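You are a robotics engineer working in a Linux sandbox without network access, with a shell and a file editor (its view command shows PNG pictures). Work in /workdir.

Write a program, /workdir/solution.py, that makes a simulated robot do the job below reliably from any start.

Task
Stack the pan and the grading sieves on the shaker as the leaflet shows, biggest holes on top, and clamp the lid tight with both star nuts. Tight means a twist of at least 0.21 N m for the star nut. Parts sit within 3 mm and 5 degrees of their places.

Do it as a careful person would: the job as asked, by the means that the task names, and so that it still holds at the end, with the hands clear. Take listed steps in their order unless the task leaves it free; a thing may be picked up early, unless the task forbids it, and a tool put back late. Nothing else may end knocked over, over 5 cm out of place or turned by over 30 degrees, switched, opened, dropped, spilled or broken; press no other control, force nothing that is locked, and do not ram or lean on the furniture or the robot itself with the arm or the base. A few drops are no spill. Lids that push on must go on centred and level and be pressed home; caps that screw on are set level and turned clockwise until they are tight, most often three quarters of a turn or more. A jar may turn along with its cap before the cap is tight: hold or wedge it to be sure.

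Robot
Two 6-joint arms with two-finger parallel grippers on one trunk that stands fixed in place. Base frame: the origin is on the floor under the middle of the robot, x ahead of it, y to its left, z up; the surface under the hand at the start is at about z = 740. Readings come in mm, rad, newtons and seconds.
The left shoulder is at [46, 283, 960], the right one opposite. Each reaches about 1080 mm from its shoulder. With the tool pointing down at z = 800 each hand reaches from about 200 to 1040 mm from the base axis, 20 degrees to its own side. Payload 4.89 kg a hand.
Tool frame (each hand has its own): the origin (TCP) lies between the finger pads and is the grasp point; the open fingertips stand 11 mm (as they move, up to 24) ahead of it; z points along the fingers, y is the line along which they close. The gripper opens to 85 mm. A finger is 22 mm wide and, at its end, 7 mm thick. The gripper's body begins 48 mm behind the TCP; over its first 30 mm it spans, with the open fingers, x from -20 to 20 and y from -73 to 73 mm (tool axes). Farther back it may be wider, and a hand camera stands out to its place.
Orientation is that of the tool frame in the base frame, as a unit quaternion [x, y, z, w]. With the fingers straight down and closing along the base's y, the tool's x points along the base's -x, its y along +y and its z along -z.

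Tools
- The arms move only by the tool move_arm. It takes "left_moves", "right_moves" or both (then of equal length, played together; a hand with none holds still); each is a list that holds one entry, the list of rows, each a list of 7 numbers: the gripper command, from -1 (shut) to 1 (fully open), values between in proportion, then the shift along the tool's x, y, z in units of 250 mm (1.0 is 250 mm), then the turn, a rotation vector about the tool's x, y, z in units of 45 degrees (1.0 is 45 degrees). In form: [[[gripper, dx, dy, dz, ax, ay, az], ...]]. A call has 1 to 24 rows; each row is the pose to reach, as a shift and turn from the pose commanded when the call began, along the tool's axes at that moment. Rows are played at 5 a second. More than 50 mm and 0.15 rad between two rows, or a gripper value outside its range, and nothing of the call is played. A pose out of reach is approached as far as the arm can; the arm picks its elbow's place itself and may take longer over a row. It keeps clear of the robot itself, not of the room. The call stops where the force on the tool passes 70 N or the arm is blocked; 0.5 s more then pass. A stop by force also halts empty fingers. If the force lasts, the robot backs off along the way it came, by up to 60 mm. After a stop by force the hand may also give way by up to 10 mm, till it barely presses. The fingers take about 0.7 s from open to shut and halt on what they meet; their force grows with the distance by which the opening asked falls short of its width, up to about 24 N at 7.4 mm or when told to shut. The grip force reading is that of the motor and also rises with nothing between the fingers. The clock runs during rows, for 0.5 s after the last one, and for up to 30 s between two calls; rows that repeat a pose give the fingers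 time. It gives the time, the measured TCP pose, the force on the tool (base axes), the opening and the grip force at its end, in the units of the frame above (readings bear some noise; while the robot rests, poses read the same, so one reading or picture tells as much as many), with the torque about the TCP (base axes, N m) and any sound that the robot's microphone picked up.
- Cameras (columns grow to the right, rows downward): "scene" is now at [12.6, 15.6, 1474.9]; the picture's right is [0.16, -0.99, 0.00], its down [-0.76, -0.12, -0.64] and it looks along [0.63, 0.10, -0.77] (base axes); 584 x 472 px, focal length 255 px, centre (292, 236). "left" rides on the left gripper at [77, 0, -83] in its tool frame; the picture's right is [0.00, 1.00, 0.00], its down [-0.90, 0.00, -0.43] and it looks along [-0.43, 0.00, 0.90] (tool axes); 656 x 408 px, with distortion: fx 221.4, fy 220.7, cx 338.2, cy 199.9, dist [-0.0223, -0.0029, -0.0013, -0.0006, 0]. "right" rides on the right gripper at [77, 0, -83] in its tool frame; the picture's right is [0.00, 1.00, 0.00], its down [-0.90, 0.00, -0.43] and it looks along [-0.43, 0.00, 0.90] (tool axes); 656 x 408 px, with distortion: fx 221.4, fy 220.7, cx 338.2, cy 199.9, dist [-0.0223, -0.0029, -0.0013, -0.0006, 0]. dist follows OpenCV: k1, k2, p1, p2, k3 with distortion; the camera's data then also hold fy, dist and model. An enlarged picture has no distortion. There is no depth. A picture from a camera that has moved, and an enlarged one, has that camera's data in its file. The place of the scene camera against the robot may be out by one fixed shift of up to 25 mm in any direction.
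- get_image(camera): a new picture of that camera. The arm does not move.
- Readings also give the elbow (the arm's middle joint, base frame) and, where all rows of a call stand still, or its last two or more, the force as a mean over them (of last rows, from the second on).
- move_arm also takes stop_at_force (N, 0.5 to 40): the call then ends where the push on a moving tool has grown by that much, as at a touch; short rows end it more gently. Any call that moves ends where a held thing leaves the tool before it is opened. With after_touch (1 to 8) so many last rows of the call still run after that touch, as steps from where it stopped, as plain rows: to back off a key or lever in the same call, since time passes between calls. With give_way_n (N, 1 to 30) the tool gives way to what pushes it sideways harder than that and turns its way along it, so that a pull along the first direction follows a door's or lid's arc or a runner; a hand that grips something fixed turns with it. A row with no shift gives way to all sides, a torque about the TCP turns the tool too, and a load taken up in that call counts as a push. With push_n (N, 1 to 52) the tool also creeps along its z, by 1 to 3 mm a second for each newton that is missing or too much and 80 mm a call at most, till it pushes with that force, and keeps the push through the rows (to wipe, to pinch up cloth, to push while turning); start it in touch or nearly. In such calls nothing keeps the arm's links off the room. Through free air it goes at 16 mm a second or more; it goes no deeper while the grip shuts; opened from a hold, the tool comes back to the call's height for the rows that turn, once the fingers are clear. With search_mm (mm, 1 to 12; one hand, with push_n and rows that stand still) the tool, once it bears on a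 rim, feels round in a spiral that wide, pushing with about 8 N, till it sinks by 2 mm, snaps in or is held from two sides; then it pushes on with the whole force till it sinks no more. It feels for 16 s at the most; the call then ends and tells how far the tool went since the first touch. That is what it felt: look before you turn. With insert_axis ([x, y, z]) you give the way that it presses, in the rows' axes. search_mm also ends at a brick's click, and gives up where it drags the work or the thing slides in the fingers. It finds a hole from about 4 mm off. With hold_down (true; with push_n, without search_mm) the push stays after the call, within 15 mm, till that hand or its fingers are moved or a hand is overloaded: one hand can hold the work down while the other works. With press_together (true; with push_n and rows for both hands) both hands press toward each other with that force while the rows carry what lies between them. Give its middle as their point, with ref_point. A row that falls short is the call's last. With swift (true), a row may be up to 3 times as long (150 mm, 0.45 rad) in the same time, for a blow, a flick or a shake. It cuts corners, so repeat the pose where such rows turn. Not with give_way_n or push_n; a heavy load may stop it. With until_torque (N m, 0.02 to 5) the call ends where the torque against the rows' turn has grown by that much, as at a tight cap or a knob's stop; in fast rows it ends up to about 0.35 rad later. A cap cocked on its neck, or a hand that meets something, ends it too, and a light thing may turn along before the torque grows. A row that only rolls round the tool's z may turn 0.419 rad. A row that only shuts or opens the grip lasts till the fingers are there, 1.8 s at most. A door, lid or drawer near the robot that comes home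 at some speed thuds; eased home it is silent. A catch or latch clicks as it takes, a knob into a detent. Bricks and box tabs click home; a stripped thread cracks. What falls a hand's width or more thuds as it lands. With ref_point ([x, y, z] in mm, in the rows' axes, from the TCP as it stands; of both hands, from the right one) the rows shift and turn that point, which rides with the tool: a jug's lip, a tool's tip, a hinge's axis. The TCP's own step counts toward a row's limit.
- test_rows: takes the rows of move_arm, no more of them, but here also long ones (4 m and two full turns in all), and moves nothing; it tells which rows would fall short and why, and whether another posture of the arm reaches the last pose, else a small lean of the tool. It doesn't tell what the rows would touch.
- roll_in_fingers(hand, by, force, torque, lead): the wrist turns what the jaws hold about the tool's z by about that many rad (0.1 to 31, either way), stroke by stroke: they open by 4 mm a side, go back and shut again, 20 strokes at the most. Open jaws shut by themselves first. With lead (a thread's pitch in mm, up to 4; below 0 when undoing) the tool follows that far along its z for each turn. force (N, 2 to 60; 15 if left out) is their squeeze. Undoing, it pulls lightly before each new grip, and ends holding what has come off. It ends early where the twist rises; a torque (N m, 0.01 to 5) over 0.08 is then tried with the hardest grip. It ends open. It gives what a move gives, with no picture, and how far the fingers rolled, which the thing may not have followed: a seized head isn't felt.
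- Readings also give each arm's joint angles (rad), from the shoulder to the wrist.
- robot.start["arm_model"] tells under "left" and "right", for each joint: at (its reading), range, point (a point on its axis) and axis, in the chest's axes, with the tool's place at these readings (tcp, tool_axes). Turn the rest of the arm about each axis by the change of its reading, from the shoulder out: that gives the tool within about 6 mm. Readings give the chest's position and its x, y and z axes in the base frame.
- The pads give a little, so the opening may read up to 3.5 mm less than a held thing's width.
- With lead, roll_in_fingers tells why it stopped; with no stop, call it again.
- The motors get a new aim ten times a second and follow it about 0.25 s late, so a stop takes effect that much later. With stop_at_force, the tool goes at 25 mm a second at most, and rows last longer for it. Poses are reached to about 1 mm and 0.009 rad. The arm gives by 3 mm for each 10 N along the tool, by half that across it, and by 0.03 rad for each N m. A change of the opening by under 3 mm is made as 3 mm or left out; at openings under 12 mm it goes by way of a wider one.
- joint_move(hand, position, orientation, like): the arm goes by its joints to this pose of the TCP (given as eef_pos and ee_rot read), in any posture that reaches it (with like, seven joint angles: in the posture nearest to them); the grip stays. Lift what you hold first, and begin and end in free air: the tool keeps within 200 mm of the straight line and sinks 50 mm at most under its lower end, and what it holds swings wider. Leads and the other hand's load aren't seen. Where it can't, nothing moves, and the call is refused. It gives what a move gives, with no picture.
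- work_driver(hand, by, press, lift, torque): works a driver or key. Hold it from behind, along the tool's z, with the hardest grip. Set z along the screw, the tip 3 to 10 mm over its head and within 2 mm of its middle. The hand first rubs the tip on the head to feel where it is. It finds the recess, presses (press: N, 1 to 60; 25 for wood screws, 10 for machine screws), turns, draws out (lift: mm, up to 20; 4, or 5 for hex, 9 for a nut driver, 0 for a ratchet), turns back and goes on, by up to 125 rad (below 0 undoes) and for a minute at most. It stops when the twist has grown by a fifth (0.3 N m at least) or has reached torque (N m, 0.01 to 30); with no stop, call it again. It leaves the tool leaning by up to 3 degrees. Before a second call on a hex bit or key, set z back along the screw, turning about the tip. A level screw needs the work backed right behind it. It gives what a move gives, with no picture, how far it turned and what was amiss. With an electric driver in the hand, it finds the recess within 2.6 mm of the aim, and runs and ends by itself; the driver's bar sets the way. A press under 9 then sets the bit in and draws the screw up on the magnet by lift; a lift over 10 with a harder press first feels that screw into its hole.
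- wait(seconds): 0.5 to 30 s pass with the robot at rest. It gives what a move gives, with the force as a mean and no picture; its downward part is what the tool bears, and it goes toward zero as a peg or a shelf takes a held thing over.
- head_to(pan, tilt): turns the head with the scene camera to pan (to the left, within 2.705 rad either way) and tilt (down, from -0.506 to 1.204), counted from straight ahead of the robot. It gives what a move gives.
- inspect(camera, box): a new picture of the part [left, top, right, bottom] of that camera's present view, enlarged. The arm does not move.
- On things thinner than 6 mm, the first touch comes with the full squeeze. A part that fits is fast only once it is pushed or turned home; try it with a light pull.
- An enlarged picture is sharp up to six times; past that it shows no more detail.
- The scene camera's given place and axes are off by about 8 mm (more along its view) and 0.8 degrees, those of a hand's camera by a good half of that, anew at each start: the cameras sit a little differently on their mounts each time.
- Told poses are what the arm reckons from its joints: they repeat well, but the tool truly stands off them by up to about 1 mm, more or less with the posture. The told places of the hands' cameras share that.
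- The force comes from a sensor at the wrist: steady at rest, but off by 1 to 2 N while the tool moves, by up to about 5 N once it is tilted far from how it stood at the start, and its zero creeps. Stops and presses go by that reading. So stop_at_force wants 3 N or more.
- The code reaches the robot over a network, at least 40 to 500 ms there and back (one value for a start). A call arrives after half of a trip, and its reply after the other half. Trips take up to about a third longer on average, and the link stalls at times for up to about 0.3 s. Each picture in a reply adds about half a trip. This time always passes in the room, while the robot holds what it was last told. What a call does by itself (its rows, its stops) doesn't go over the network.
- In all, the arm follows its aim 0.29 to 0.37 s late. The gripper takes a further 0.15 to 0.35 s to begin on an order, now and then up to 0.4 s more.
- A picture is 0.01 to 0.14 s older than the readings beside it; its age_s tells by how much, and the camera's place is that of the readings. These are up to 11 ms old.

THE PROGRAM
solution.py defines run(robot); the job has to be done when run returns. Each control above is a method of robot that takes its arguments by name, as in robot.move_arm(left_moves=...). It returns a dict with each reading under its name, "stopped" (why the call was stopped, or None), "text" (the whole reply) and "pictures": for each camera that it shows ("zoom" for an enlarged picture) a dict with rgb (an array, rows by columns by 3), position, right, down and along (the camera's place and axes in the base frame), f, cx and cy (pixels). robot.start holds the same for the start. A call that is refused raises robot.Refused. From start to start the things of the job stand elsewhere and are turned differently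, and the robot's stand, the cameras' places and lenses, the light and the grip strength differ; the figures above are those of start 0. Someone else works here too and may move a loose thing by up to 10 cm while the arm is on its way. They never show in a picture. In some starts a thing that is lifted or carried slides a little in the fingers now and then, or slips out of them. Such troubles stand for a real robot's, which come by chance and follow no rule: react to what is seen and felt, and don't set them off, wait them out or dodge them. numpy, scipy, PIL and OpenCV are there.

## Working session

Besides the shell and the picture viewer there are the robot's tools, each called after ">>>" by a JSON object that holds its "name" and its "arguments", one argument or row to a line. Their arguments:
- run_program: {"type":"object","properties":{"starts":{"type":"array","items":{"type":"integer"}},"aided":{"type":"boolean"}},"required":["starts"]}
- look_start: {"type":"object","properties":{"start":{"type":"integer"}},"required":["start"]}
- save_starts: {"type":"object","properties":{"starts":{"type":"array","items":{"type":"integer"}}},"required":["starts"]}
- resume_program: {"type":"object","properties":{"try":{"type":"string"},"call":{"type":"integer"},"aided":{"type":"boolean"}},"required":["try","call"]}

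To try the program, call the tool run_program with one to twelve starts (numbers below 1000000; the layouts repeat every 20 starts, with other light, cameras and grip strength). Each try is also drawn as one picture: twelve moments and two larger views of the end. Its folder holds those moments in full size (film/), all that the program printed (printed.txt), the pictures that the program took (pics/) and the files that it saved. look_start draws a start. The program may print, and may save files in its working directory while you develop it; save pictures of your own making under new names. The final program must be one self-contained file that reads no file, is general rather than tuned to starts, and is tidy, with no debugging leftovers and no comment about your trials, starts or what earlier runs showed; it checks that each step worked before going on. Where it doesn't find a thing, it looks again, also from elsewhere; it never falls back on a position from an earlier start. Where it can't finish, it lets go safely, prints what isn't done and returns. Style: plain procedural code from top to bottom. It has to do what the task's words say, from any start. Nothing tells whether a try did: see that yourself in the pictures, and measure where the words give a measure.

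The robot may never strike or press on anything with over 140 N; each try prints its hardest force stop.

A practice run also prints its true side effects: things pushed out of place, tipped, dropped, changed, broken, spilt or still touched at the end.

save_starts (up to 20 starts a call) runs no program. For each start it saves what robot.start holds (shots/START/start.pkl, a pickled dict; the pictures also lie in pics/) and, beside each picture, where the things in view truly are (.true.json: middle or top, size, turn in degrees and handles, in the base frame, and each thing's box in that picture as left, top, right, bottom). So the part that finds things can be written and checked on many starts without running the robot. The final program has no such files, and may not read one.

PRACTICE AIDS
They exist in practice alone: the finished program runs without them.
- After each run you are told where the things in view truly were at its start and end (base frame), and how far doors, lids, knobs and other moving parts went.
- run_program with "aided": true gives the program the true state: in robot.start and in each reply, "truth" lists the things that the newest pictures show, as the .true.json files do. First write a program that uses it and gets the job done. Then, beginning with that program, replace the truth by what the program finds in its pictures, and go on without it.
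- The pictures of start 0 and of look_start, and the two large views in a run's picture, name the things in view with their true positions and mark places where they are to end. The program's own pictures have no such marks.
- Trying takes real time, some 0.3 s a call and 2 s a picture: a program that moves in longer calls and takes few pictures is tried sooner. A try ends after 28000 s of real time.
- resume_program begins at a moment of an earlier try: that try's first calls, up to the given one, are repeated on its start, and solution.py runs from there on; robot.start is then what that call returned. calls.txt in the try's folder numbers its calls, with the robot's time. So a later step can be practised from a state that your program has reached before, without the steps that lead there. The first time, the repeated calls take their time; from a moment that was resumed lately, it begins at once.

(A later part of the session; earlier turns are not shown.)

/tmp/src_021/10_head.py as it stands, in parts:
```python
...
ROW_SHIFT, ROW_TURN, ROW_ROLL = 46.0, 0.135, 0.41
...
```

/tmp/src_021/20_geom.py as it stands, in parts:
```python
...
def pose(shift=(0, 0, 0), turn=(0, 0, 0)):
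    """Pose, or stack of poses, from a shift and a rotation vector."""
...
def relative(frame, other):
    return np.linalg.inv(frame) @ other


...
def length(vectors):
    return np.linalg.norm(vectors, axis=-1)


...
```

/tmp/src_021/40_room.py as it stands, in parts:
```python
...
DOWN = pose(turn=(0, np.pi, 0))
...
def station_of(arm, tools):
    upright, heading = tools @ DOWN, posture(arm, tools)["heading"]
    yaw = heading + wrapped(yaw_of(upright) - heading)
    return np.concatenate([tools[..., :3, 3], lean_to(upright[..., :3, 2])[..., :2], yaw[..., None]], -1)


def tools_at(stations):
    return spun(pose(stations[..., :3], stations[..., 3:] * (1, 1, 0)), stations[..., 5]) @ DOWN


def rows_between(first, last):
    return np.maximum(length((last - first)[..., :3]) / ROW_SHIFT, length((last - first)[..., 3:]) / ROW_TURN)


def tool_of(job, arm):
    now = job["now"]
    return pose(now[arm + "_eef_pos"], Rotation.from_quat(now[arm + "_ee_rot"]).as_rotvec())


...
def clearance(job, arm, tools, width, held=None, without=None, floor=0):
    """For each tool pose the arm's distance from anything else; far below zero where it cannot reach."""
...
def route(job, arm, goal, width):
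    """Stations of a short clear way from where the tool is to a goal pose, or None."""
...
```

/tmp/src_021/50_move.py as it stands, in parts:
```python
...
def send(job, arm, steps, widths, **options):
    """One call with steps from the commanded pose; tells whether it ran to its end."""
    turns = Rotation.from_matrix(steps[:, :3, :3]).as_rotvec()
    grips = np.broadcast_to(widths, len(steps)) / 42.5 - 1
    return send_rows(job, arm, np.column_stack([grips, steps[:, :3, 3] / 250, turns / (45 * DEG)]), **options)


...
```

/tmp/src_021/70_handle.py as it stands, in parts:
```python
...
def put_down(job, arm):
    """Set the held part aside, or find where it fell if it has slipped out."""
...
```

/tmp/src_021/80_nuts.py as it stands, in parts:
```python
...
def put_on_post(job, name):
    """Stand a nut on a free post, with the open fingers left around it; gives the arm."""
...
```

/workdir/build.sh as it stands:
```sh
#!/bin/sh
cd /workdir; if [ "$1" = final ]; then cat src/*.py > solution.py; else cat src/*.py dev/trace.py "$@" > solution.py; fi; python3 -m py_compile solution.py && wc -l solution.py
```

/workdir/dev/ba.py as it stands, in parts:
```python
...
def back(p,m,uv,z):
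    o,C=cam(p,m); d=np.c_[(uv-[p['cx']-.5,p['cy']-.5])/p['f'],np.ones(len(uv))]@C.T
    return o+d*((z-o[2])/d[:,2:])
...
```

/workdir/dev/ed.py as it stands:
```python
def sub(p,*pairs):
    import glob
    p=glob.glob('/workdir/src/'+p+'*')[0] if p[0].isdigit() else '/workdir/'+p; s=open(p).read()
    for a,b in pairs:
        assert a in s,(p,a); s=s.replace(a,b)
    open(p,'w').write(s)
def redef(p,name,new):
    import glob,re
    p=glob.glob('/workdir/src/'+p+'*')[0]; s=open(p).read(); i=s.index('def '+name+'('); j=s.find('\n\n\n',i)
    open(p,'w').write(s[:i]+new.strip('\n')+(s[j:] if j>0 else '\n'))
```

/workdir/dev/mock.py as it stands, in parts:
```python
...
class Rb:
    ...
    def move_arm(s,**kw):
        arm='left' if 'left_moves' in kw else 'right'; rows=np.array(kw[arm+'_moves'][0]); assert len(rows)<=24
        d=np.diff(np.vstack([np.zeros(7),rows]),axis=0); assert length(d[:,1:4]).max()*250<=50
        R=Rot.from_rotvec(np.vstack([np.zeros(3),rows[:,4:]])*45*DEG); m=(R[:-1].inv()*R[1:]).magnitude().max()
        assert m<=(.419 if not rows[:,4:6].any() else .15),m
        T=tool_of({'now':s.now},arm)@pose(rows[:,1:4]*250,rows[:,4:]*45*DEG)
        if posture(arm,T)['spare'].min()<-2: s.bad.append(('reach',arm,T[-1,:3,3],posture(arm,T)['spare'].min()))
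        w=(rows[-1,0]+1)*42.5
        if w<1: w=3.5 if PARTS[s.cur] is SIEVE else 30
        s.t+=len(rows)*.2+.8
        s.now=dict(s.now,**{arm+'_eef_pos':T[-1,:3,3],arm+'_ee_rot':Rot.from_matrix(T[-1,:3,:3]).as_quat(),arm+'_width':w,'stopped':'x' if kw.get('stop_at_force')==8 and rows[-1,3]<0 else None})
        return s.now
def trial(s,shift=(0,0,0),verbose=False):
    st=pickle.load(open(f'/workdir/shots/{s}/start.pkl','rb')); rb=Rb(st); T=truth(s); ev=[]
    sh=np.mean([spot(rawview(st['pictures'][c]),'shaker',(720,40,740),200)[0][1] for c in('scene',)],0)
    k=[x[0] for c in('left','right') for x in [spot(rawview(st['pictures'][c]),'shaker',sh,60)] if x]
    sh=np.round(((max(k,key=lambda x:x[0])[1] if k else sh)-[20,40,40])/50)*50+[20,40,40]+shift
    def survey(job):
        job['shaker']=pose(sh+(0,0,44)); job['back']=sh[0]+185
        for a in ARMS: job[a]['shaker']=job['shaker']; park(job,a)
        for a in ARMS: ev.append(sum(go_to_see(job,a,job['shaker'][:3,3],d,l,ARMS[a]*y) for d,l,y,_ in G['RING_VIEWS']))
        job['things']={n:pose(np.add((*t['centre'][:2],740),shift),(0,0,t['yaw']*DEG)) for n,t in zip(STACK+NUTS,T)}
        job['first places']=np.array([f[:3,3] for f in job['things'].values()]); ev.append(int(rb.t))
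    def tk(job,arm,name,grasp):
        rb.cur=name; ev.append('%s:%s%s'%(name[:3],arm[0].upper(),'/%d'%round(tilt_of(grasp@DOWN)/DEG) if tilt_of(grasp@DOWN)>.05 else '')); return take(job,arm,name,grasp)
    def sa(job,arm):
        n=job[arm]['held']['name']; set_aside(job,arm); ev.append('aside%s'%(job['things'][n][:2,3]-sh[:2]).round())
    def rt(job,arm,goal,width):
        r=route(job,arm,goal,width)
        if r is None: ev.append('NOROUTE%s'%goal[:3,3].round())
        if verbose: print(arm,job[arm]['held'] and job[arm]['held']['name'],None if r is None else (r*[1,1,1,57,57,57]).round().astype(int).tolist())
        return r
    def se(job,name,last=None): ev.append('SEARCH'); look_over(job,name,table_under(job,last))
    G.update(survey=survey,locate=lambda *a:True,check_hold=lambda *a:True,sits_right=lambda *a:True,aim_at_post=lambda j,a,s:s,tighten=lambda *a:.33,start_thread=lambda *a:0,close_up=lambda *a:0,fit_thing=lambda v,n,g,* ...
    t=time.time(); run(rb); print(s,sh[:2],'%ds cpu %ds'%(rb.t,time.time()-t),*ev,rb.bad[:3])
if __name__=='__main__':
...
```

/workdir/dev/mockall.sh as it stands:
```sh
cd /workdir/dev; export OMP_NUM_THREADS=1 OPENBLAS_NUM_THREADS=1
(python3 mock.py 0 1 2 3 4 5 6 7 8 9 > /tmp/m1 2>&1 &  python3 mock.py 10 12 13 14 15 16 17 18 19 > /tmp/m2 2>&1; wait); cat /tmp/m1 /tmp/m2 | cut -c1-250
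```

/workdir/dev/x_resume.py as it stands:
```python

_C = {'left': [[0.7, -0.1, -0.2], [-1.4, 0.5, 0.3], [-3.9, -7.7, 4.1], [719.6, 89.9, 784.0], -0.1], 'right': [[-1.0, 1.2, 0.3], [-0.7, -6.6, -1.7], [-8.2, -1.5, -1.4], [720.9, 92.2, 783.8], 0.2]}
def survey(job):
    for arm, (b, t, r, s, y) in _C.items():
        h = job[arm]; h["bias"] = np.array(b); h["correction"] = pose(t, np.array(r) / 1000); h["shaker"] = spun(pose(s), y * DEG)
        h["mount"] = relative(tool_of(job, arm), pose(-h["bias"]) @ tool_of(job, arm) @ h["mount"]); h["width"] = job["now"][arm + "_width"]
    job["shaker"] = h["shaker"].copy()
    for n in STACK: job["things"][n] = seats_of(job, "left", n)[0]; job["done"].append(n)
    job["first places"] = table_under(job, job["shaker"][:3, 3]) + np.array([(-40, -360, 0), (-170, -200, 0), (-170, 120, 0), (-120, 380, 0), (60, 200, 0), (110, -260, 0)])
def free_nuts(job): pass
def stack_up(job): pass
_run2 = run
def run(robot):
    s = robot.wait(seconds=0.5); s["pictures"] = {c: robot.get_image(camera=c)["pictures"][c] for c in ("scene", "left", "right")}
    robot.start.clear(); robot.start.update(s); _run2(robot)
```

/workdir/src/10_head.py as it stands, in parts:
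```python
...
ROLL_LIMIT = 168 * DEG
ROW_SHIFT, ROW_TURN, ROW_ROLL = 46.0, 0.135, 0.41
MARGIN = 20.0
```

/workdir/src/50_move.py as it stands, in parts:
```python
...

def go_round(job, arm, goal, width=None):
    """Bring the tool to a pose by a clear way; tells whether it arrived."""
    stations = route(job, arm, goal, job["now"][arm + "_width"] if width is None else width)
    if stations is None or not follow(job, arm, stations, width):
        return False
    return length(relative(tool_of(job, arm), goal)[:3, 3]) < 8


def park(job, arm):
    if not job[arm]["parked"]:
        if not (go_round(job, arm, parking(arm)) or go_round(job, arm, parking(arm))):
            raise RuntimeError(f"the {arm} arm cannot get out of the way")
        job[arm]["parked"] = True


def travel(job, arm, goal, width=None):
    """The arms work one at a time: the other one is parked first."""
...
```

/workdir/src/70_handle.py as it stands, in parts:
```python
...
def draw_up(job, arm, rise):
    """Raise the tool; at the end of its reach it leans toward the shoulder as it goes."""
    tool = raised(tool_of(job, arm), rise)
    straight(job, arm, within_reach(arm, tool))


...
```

```bash
cd /workdir/dev && python3 - <<'E'
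from ed import *
redef('50','follow','''
def rows_along(stations, step=ROW_SHIFT):
    """Stations a row apart that lead through the given ones in straight lines, resting at each."""
    rows = [stations[0]]
    for first, last in zip(stations, stations[1:]):
        count = int(max(rows_between(first, last), length((last - first)[:3]) / step)) + 1
        rows += [*np.linspace(first, last, count + 1)[1:], last]
    return np.array(rows)


def follow(job, arm, rows, width=None, **options):
    """Play stations row by row; tells whether nothing stopped the arm or held it back."""
    width = job[arm]["width"] if width is None else width
    for batch in np.array_split(np.vstack([rows, rows[-1:]]), len(rows) // 23 + 1):
        here = station_of(arm, tool_of(job, arm))
        if rows_between(here, batch[0]) > 2:
            return False
        if rows_between(here, batch[0]) > 1:
            batch = np.vstack([(here + batch[0]) / 2, batch])
        if not send(job, arm, relative(tool_of(job, arm), tools_at(batch)), width, **options):
            return False
    return True
''')
redef('50','straight','''
def straight(job, arm, goal, step=ROW_SHIFT, **options):
    ends = station_of(arm, np.stack([tool_of(job, arm), goal]))
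    return follow(job, arm, rows_along(ends, step)[1:], **options)
''')
redef('50','go_round','''
def go_round(job, arm, goal, width=None):
    """Bring the tool to a pose by a clear way, feeling along where that is narrow; tells whether it arrived."""
    opening = job["now"][arm + "_width"] if width is None else width
    stations = route(job, arm, goal, opening)
    if stations is None:
        return False
    rows = rows_along(stations)
    gaps = clearance(job, arm, tools_at(np.linspace(rows[:-1], rows[1:], 5)), opening, job[arm]["held"])
    narrow = ndimage.binary_closing(np.pad(gaps.min(0) < NARROW, 2), np.ones(3))[2:-2]
    cuts = np.flatnonzero(np.diff(narrow)) + 1
    for stretch, careful in zip(np.split(rows[1:], cuts), narrow[[0, *cuts]]):
        if not follow(job, arm, stretch, width, **({"stop_at_force": 8} if careful else {})):
            return False
    return length(relative(tool_of(job, arm), goal)[:3, 3]) < 8
''')
sub('10',('46.0, 0.135, 0.41','46.0, 0.125, 0.41'),('MARGIN = 20.0','''
# The room that a way should leave round the arm, and the room below which it goes slowly.
MARGIN, NARROW = 20.0, 15.0'''))
E
sed -i "s/s.t+=len(rows)\*.2+.8/s.t+=len(rows)*.2+.8; s.slow=getattr(s,'slow',0)+(kw.get('stop_at_force')==8)/; s/\*ev,rb.bad\[:3\])/*ev,'slow%d'%(rb.slow-2),rb.bad[:3])/; s/'stopped':'x' if kw.get('stop_at_force')==8 and rows\[-1,3\]<0 else None/'stopped':None/" mock.py; sh mockall.sh | cut -c1-150; cd ..; python3 dev/mkresume.py 022_start58; cat > dev/x_slipped.py <<'E'

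def stack_up(job):
    job["things"]["second nut"] = pose((598, 33, 740)); job["left"]["parked"] = True
    job["right"]["held"] = {"name": "first nut", "pose": DOWN @ pose((0, 0, -27))}
    put_down(job, "right")
def clamp(job): put_on_post(job, "first nut")
E
./build.sh dev/x_resume.py dev/x_slipped.py
```

```text
0 [670.  90.] 461s cpu 2s 6 6 51 pan:R blu:L gre:L yel:L red:R bla:R lid:L fir:R sec:R slow0 []
1 [720. 140.] 458s cpu 2s 6 6 51 pan:R blu:L gre:L yel:L red:R bla:R lid:L fir:L sec:L/8 slow2 []
2 [770.  40.] 453s cpu 1s 6 6 51 pan:R blu:L gre:R yel:R red:R bla:R lid:L fir:L sec:L slow0 []
3 [820.  40.] 498s cpu 2s 6 6 51 pan:R blu:R/42 gre:R yel:L red:R bla:L lid:L fir:R sec:R aside[-189. -125.] sec:L slow0 []
4 [670.  90.] 474s cpu 2s 6 6 51 sec:L/8 aside[-178.  174.] pan:R blu:L gre:L yel:L red:L bla:L lid:L fir:L sec:L slow0 []
5 [670.  40.] 453s cpu 2s 6 6 52 pan:R blu:R gre:R yel:R red:R bla:R lid:L fir:R sec:R slow0 []
6 [670. -60.] 456s cpu 1s 6 6 51 pan:R blu:R gre:R yel:L red:R bla:R lid:L fir:R sec:R slow0 []
7 [670.  40.] 455s cpu 2s 6 6 52 pan:R blu:L gre:L yel:L red:R bla:R lid:R fir:R/8 sec:R slow2 []
8 [670.  90.] 480s cpu 1s 6 6 51 pan:R blu:L gre:R yel:L red:R bla:R lid:L fir:L sec:R/8 slow0 []
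9 [770. 140.] 480s cpu 2s 6 6 51 pan:R blu:L gre:L yel:L red:R bla:R lid:L fir:R sec:L/8 slow0 []
10 [770.  90.] 475s cpu 1s 6 6 51 pan:R blu:R gre:R yel:L red:R bla:R lid:L fir:R sec:L slow0 []
12 [670.  40.] 454s cpu 2s 6 6 52 pan:R blu:R gre:R yel:R red:R bla:R lid:L fir:R sec:R slow0 []
13 [770. -10.] 490s cpu 2s 6 6 50 pan:R blu:L gre:L yel:L red:R bla:R lid:L fir:L/32 aside[-173.   57.] fir:L sec:R slow0 []
14 [770.  90.] 471s cpu 2s 6 6 51 pan:R blu:L gre:L yel:L red:R/15 bla:R lid:L fir:L/8 sec:R slow0 []
15 [670. -10.] 471s cpu 2s 6 6 52 pan:R blu:R gre:R yel:L red:R bla:R lid:L fir:L sec:R slow0 []
16 [620. -60.] 457s cpu 1s 6 6 51 pan:R blu:L gre:L yel:L red:R bla:R lid:L fir:R sec:R slow0 []
17 [620.  40.] 463s cpu 1s 6 6 52 pan:R blu:L gre:L yel:L red:L bla:L lid:L fir:L sec:R slow0 []
18 [720.  90.] 474s cpu 1s 6 6 52 pan:R blu:L gre:L yel:L red:R bla:R lid:L fir:R sec:L slow0 []
19 [620.  40.] 466s cpu 1s 6 6 52 pan:R blu:L gre:L yel:L red:L bla:L lid:L fir:L sec:R slow0 []
1617 solution.py
```

```bash
cd /workdir && ls && wc -l src/*.py && cat src/10_head.py src/20_geom.py src/40_room.py src/50_move.py
```

```text
__pycache__
build.sh
dev
mont.py
pics
runs
shots
solution.py
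src
start0
   64 src/10_head.py
   77 src/20_geom.py
  221 src/30_vision.py
   78 src/35_spot.py
  158 src/40_room.py
   76 src/50_move.py
  309 src/60_look.py
  293 src/70_handle.py
   56 src/75_stack.py
  149 src/80_nuts.py
   47 src/90_run.py
 1528 total
"""Stack the pan and the sieves on the shaker, put the lid on and clamp it with both star nuts.

Lengths are in mm, angles in rad, poses are 4 x 4 matrices. A part's own frame lies at the
middle of its underside with z up. The shaker's frame lies on its deck at the middle of the
seat ring, with the posts on its y axis and x pointing away from the robot.
"""
import cv2
import numpy as np
from scipy import ndimage
from scipy.optimize import least_squares
from scipy.sparse.csgraph import dijkstra
from scipy.spatial.transform import Rotation

DEG = np.pi / 180

# The leaflet's order from the bottom up: the pan, then holes of 5.6, 6.0, 6.3, 6.7 and 7.1 mm.
STACK = ("pan", "blue sieve", "green sieve", "yellow sieve", "red sieve", "black sieve", "lid")
NUTS = ("first nut", "second nut")
POSTS = {"left post": 1, "right post": -1}

# Sizes of the things.
TABLE_Z = 740.0
DECK_HEIGHT, DECK_HALF = 44.0, (67.0, 92.0)
SEAT_RADII, SEAT_HEIGHT = (49.1, 56.1), 6.0
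POST_Y, POST_HEIGHT, POST_RADIUS, POST_TIP_RADIUS = 70.0, 201.0, 4.0, 3.0
RIM_RADII, SIEVE_HEIGHT, STACK_STEP = (48.65, 51.6), 34.0, 28.0
LEDGE_RADII, LEDGE_HEIGHT = (43.5, 49.0), 8.0
BAR_HALF, BAR_TOP, HOLE_RADIUS, LID_RADIUS, DISC_TOP = (85.0, 14.0), 17.0, 4.75, 52.0, 9.0
NUT_HEIGHT, NUT_LEAD_IN, THREAD_PITCH = 20.0, 8.0, 1.25
HUB_RADII, STAR_MIDDLE, STAR_RADIUS, LOBES = (4.3, 9.6), 13.5, 15.6, 0.07
STAR_PROFILE = ((9.6, 7), (13.65, 7), (14.85, 8), (14.85, 18.6), (13.55, 20), (3.97, 20))

# How each part is handled.
#   blocks   cover it: (half length, half width, rounding, top)
#   grip     the TCP's place in it, which repeats `spins` times round its axis
#   opening  of the fingers around it;  widths  the range that they read when they hold it
#   engages  how far over its seat it first meets what it goes on
#   slides   how far it may shift and turn in the fingers, along and about the tool's axes
SIEVE = {"blocks": ((0, 0, 52, 34),), "grip": (0, 50, 35), "spins": 24, "opening": 26, "widths": (1.5, 9),
         "engages": 6, "slides": (3, 0, 4, 0.02, 0.12, 0)}
LID = {"blocks": ((0, 0, 52, 9), (85, 14, 0, 17), (0, 0, 12, 41)), "grip": (0, 0, 35), "spins": 2,
       "opening": 46, "widths": (20, 33), "engages": 24, "slides": (3, 0.5, 3, 0.03, 0.1, 0.05)}
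NUT = {"blocks": ((0, 0, 16, 20),), "grip": (0, 0, 27), "spins": 24, "opening": 44, "widths": (16, 35),
       "engages": NUT_LEAD_IN, "slides": (3, 0.5, 3, 0.03, 0.1, 0.3)}
PARTS = {**dict.fromkeys(STACK, SIEVE), "lid": LID, **dict.fromkeys(NUTS, NUT)}

# Where a part is tried, counted from its seat, while it catches on the way in.
AIMS = ((0, 0), (1.1, 0), (-1.1, 0), (0, 1.1), (0, -1.1), (0, 0), (1.5, 1.5), (-1.5, -1.5), (1.5, -1.5), (-1.5, 1.5))

# The hand's greatest lean near the table, and how far ahead of the TCP the pads hold a thing.
LEAN_LIMIT, PAD_DEPTH = 45 * DEG, 16.0

# Twists of a nut in N m: it has met the lid, what the task asks, what it is tightened to.
SNUG, TIGHT, TIGHTEN_TO = 0.12, 0.21, 0.32

# Sizes of the arms.
ARMS, OTHER = {"left": 1, "right": -1}, {"left": "right", "right": "left"}
SHOULDER = (60.0, 420.0, 960.0)
UPPER_ARM, FOREARM, WRIST_LINK, WRIST_OFFSET, HAND_LENGTH = 425.0, 392.0, 100.0, 134.0, 242.0
ROLL_LIMIT = 168 * DEG
ROW_SHIFT, ROW_TURN, ROW_ROLL = 46.0, 0.125, 0.41

# The room that a way should leave round the arm, and the room below which it goes slowly.
MARGIN, NARROW = 20.0, 15.0


# ---------------------------------------------------------------- poses

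def pose(shift=(0, 0, 0), turn=(0, 0, 0)):
    """Pose, or stack of poses, from a shift and a rotation vector."""
    shift, turn = np.broadcast_arrays(np.array(shift, float), np.array(turn, float))
    matrix = np.zeros(shift.shape[:-1] + (4, 4))
    matrix[..., :3, :3] = Rotation.from_rotvec(turn.reshape(-1, 3).copy()).as_matrix().reshape(turn.shape + (3,))
    matrix[..., :3, 3] = shift
    matrix[..., 3, 3] = 1
    return matrix


def placed(frame, points):
    """Points (N x 3) of a frame, or of each of a stack of frames, in the base frame."""
    return np.asarray(points, float) @ np.swapaxes(frame[..., :3, :3], -1, -2) + frame[..., None, :3, 3]


def relative(frame, other):
    return np.linalg.inv(frame) @ other


def raised(frame, height):
    return pose((0, 0, height)) @ frame


def spun(frame, angle):
    return frame @ pose(turn=np.multiply.outer(angle, (0, 0, 1)))


def tilt_of(frame):
    return np.arccos(np.clip(frame[..., 2, 2], -1, 1))


def wrapped(angle):
    return (angle + np.pi) % (2 * np.pi) - np.pi


def length(vectors):
    return np.linalg.norm(vectors, axis=-1)


def unit(vectors):
    return vectors / np.maximum(length(vectors), 1e-9)[..., None]


def lean_to(up):
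    """The level rotation vector that leans the base's z to the unit vector up."""
    return unit(np.cross((0, 0, 1), up)) * np.arccos(np.clip(up[..., 2:], -1, 1))


def yaw_of(frame):
    """The turn about z that is left of a pose once its lean is taken out."""
    return np.arctan2(frame[..., 1, 0] - frame[..., 0, 1], frame[..., 0, 0] + frame[..., 1, 1])


def toppled(name, frame):
    return name in NUTS and tilt_of(frame) > 20 * DEG


def star_height(tilt):
    """How high the middle of a nut's star is over what the nut lies on."""
    on_hub = HUB_RADII[1] * np.sin(tilt) + STAR_MIDDLE * np.cos(tilt)
    return max(on_hub, STAR_RADIUS * np.sin(tilt) + (NUT_HEIGHT - STAR_MIDDLE) * abs(np.cos(tilt)))


def resting(foot, tilt, spin):
    """Pose of a nut that lies with its star over the level pose foot."""
    return spun(foot @ pose((0, 0, star_height(tilt)), (0, tilt, 0)), spin) @ pose((0, 0, -STAR_MIDDLE))


def footing(name, frame):
    """The level pose under the star of a toppled nut; for anything else its own pose."""
    if not toppled(name, frame):
        return frame
    return pose(placed(frame, [(0, 0, STAR_MIDDLE)])[0] - (0, 0, star_height(tilt_of(frame))))


# ---------------------------------------------------------------- the arms and the room around them
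# A station is a tool pose as six numbers: its place, its lean about x and y, and its yaw.

DOWN = pose(turn=(0, np.pi, 0))


def shoulder_of(arm):
    return np.multiply(SHOULDER, (1, ARMS[arm], 1))


def posture(arm, tools):
    """The arm's joints for tool poses, its heading, its wrist's roll and the reach that it has to spare."""
    shoulder = shoulder_of(arm)
    wrist = tools[..., :3, 3] - HAND_LENGTH * tools[..., :3, 2]
    out = (wrist - shoulder)[..., :2]
    heading = (np.arctan2(out[..., 1], out[..., 0])
               + ARMS[arm] * np.arcsin(np.minimum(WRIST_OFFSET / length(out), 1)))
    across = np.stack([-np.sin(heading), np.cos(heading), 0 * heading], -1)
    link = unit(np.cross(tools[..., :3, 2], across))
    knuckle = wrist - WRIST_LINK * link
    cuff = knuckle + ARMS[arm] * WRIST_OFFSET * across
    span, along = length(cuff - shoulder)[..., None], unit(cuff - shoulder)
    foot = (UPPER_ARM ** 2 - FOREARM ** 2 + span ** 2) / (2 * span)
    elbow = shoulder + foot * along + np.sqrt(np.maximum(UPPER_ARM ** 2 - foot ** 2, 0)) * np.cross(along, across)
    roll = np.arctan2((link * tools[..., :3, 1]).sum(-1), -(link * tools[..., :3, 0]).sum(-1))
    spare = np.minimum(UPPER_ARM + FOREARM - 2 - span[..., 0], length(out) - 270)
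    return {"joints": (wrist, knuckle, cuff, elbow), "heading": heading, "roll": roll,
            "spare": np.minimum(spare, 200 * (ROLL_LIMIT - np.abs(roll)))}


def station_of(arm, tools):
    upright, heading = tools @ DOWN, posture(arm, tools)["heading"]
    yaw = heading + wrapped(yaw_of(upright) - heading)
    return np.concatenate([tools[..., :3, 3], lean_to(upright[..., :3, 2])[..., :2], yaw[..., None]], -1)


def tools_at(stations):
    return spun(pose(stations[..., :3], stations[..., 3:] * (1, 1, 0)), stations[..., 5]) @ DOWN


def rows_between(first, last):
    return np.maximum(length((last - first)[..., :3]) / ROW_SHIFT, length((last - first)[..., 3:]) / ROW_TURN)


def tool_of(job, arm):
    now = job["now"]
    return pose(now[arm + "_eef_pos"], Rotation.from_quat(now[arm + "_ee_rot"]).as_rotvec())


def parking(arm):
    return tools_at(np.array([390, 480 * ARMS[arm], 1060, 0, 0, 0.0]))


def post_tip(shaker, post):
    return shaker @ pose((0, POSTS[post] * POST_Y, POST_HEIGHT))


def arm_balls(arm, tools, width, held=None):
    """Middles and radii of balls that cover the arm, the hand and what it holds."""
    finger = ((6.5, 3.5, 18, 7), (-6.5, 3.5, 18, 7), (0, 4, 5, 12), (0, 8, -12, 17), (0, 12, -42, 24))
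    fingers = [(x, side * (width / 2 + out), z, radius) for side in (1, -1) for x, out, z, radius in finger]
    hand = np.array(fingers + [(0, 0, z, 43) for z in (-85, -115, -145, -175, -205)]
                    + [(77, 0, -88, 24), (60, 0, -125, 26)])
    wrist, knuckle, cuff, elbow = posture(arm, tools)["joints"]
    links = [wrist + share * (knuckle - wrist) for share in (0, 0.4, 0.8, 1.2)]
    links += [knuckle + share * (cuff - knuckle) for share in (0.3, 0.6, 0.9, 1.2)]
    links += [cuff + share * (elbow - cuff) for share in np.linspace(0.1, 1, 9)]
    middles = [placed(tools, hand[:, :3]), np.stack(links, -2)]
    radii = [hand[:, 3], np.full(len(links), 45)]
    if held:
        for half_x, half_y, rounding, _ in PARTS[held["name"]]["blocks"]:
            edge = rectangle((half_x, half_y), DISC_TOP, 20)[::2] if half_x else circle(rounding, 0, 16)
            middles.append(placed(tools @ held["pose"], edge[:, 0]))
            radii.append(np.zeros(len(edge)))
    return np.concatenate(middles, -2), np.concatenate(radii)


def obstacles(job):
    """Blocks by name, with the frame they stand in.

    The leaflet and the tins stand at the back: a slope shuts that off, as far as the part to fetch allows.
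    """
    shaker = job["shaker"]
    foot, head = np.maximum(shaker[0, 3] + (185, 275), min(job["fetching at"] + 75, shaker[0, 3] + 335))
    back = pose((foot, 0, shaker[2, 3] - DECK_HEIGHT), (0, np.arctan2(head - foot, 270), 0))
    found = {"table": (shaker, [(2000, 2000, 0, -DECK_HEIGHT)]),
             "back": (back @ pose((1000, 0, 0)), [(1000, 2000, 0, 3000)]),
             "deck": (shaker, [(*DECK_HALF, 0, 0), (58, 116, 0, 8 - DECK_HEIGHT), (0, 0, 56, SEAT_HEIGHT)])}
    found.update({post: (post_tip(shaker, post), [(0, 0, POST_RADIUS, 0)]) for post in POSTS})
    found.update({name: (footing(name, frame), PARTS[name]["blocks"]) for name, frame in job["things"].items()})
    return found


def block_gaps(job, points, without=None, floor=0):
    """Distance of points from the nearest obstacle that stands higher than floor."""
    gaps = np.full(points.shape[:-1], np.inf)
    for name, (frame, blocks) in obstacles(job).items():
        blocks = [block for block in blocks if name != without and frame[2, 3] + block[3] > floor]
        if blocks:
            x, y, z = np.moveaxis((points - frame[:3, 3]) @ frame[:3, :3], -1, 0)
            for half_x, half_y, rounding, top in blocks:
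                beside = corner_gap(np.abs(x) - half_x, np.abs(y) - half_y) - rounding
                gaps = np.minimum(gaps, corner_gap(beside, z - top))
    return gaps


def corner_gap(a, b):
    return np.hypot(np.maximum(a, 0), np.maximum(b, 0)) + np.minimum(np.maximum(a, b), 0)


def clearance(job, arm, tools, width, held=None, without=None, floor=0):
    """For each tool pose the arm's distance from anything else; far below zero where it cannot reach."""
    middles, radii = arm_balls(arm, tools, width, held)
    others, their_radii = arm_balls(OTHER[arm], parking(OTHER[arm]), 85)
    squares = (middles ** 2).sum(-1)[..., None] + (others ** 2).sum(-1) - 2 * middles @ others.T
    apart = (np.sqrt(np.abs(squares)) - their_radii).min(-1) - MARGIN
    gaps = (np.minimum(block_gaps(job, middles, without, floor), apart) - radii).min(-1)
    return np.where(posture(arm, tools)["spare"] >= 0, gaps, -999)


def route(job, arm, goal, width):
    """Stations of a short clear way from where the tool is to a goal pose, or None."""
    held, rng = job[arm]["held"], np.random.default_rng(0)
    ends = station_of(arm, np.stack([tool_of(job, arm), goal]))
    end_gaps = clearance(job, arm, tools_at(ends), width, held)
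    if end_gaps[1] < 0:
        return None

    def clear(stations):
        eased = np.maximum(end_gaps, -30) - 3 + 2 * rows_between(stations[:, None], ends)
        return clearance(job, arm, tools_at(stations), width, held) >= np.minimum(eased.min(1), MARGIN)

    between = ends[0] + np.linspace(0, 1, 4)[:, None] * (ends[1] - ends[0])
    detours = np.array([(-back, 0, up, 0, 0, 0) for back in (0, 70, 160, 280) for up in (0, 30, 110, 200)])
    scattered = ends[0] + rng.uniform(0, 1, (160, 1)) * (ends[1] - ends[0])
    scattered += rng.normal(size=(160, 6)) * (130, 150, 0, 0.1, 0.1, 0.6) + (-60, 0, 0, 0, 0, 0)
    scattered[:, 2] += rng.exponential(60, 160)
    nodes = np.vstack([(between[:, None] + detours[1:]).reshape(-1, 6), scattered])
    nodes = np.vstack([ends, nodes[clear(nodes)]])
    costs = rows_between(nodes[:, None], nodes) + 0.004 * length(nodes[:, None, :3] - nodes[:, :3]) + 2
    checked = np.zeros(costs.shape, bool)
    for _ in range(1500):
        totals, before = dijkstra(costs, indices=1, return_predecessors=True)
        if np.isinf(totals[0]):
            break
        way = [0]
        while way[-1] != 1:
            way.append(before[way[-1]])
        for a, b in zip(way, way[1:]):
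            count = int(5 * rows_between(nodes[a], nodes[b])) + 3
            if not checked[a, b] and not clear(np.linspace(nodes[a], nodes[b], count)[1:-1]).all():
                costs[a, b] = costs[b, a] = np.inf
            checked[a, b] = checked[b, a] = True
        if np.isfinite(costs[way[:-1], way[1:]]).all():
            return nodes[way]
    return None


# ---------------------------------------------------------------- moving

def send(job, arm, steps, widths, **options):
    """One call with steps from the commanded pose; tells whether it ran to its end."""
    turns = Rotation.from_matrix(steps[:, :3, :3]).as_rotvec()
    grips = np.broadcast_to(widths, len(steps)) / 42.5 - 1
    return send_rows(job, arm, np.column_stack([grips, steps[:, :3, 3] / 250, turns / (45 * DEG)]), **options)


def send_rows(job, arm, rows, **options):
    job["now"] = job["robot"].move_arm(**{arm + "_moves": [rows.tolist()]}, **options)
    job[arm].update(width=(rows[-1, 0] + 1) * 42.5, parked=False)
    return not job["now"]["stopped"]


def rows_along(stations, step=ROW_SHIFT):
    """Stations a row apart that lead through the given ones in straight lines, resting at each."""
    rows = [stations[0]]
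    for first, last in zip(stations, stations[1:]):
        count = int(max(rows_between(first, last), length((last - first)[:3]) / step)) + 1
        rows += [*np.linspace(first, last, count + 1)[1:], last]
    return np.array(rows)


def follow(job, arm, rows, width=None, **options):
    """Play stations row by row; tells whether nothing stopped the arm or held it back."""
    width = job[arm]["width"] if width is None else width
    for batch in np.array_split(np.vstack([rows, rows[-1:]]), len(rows) // 23 + 1):
        here = station_of(arm, tool_of(job, arm))
        if rows_between(here, batch[0]) > 2:
            return False
        if rows_between(here, batch[0]) > 1:
            batch = np.vstack([(here + batch[0]) / 2, batch])
        if not send(job, arm, relative(tool_of(job, arm), tools_at(batch)), width, **options):
            return False
    return True


def straight(job, arm, goal, step=ROW_SHIFT, **options):
    ends = station_of(arm, np.stack([tool_of(job, arm), goal]))
    return follow(job, arm, rows_along(ends, step)[1:], **options)


def set_fingers(job, arm, width):
    send(job, arm, pose(np.zeros((3, 3))), width)


def go_round(job, arm, goal, width=None):
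    """Bring the tool to a pose by a clear way, feeling along where that is narrow; tells whether it arrived."""
    opening = job["now"][arm + "_width"] if width is None else width
    stations = route(job, arm, goal, opening)
    if stations is None:
        return False
    rows = rows_along(stations)
    gaps = clearance(job, arm, tools_at(np.linspace(rows[:-1], rows[1:], 5)), opening, job[arm]["held"])
    narrow = ndimage.binary_closing(np.pad(gaps.min(0) < NARROW, 2), np.ones(3))[2:-2]
    cuts = np.flatnonzero(np.diff(narrow)) + 1
    for stretch, careful in zip(np.split(rows[1:], cuts), narrow[[0, *cuts]]):
        if not follow(job, arm, stretch, width, **({"stop_at_force": 8} if careful else {})):
            return False
    return length(relative(tool_of(job, arm), goal)[:3, 3]) < 8


def park(job, arm):
    if not job[arm]["parked"]:
        if not (go_round(job, arm, parking(arm)) or go_round(job, arm, parking(arm))):
            raise RuntimeError(f"the {arm} arm cannot get out of the way")
        job[arm]["parked"] = True


def travel(job, arm, goal, width=None):
    """The arms work one at a time: the other one is parked first."""
    park(job, OTHER[arm])
    return go_round(job, arm, goal, width)
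```

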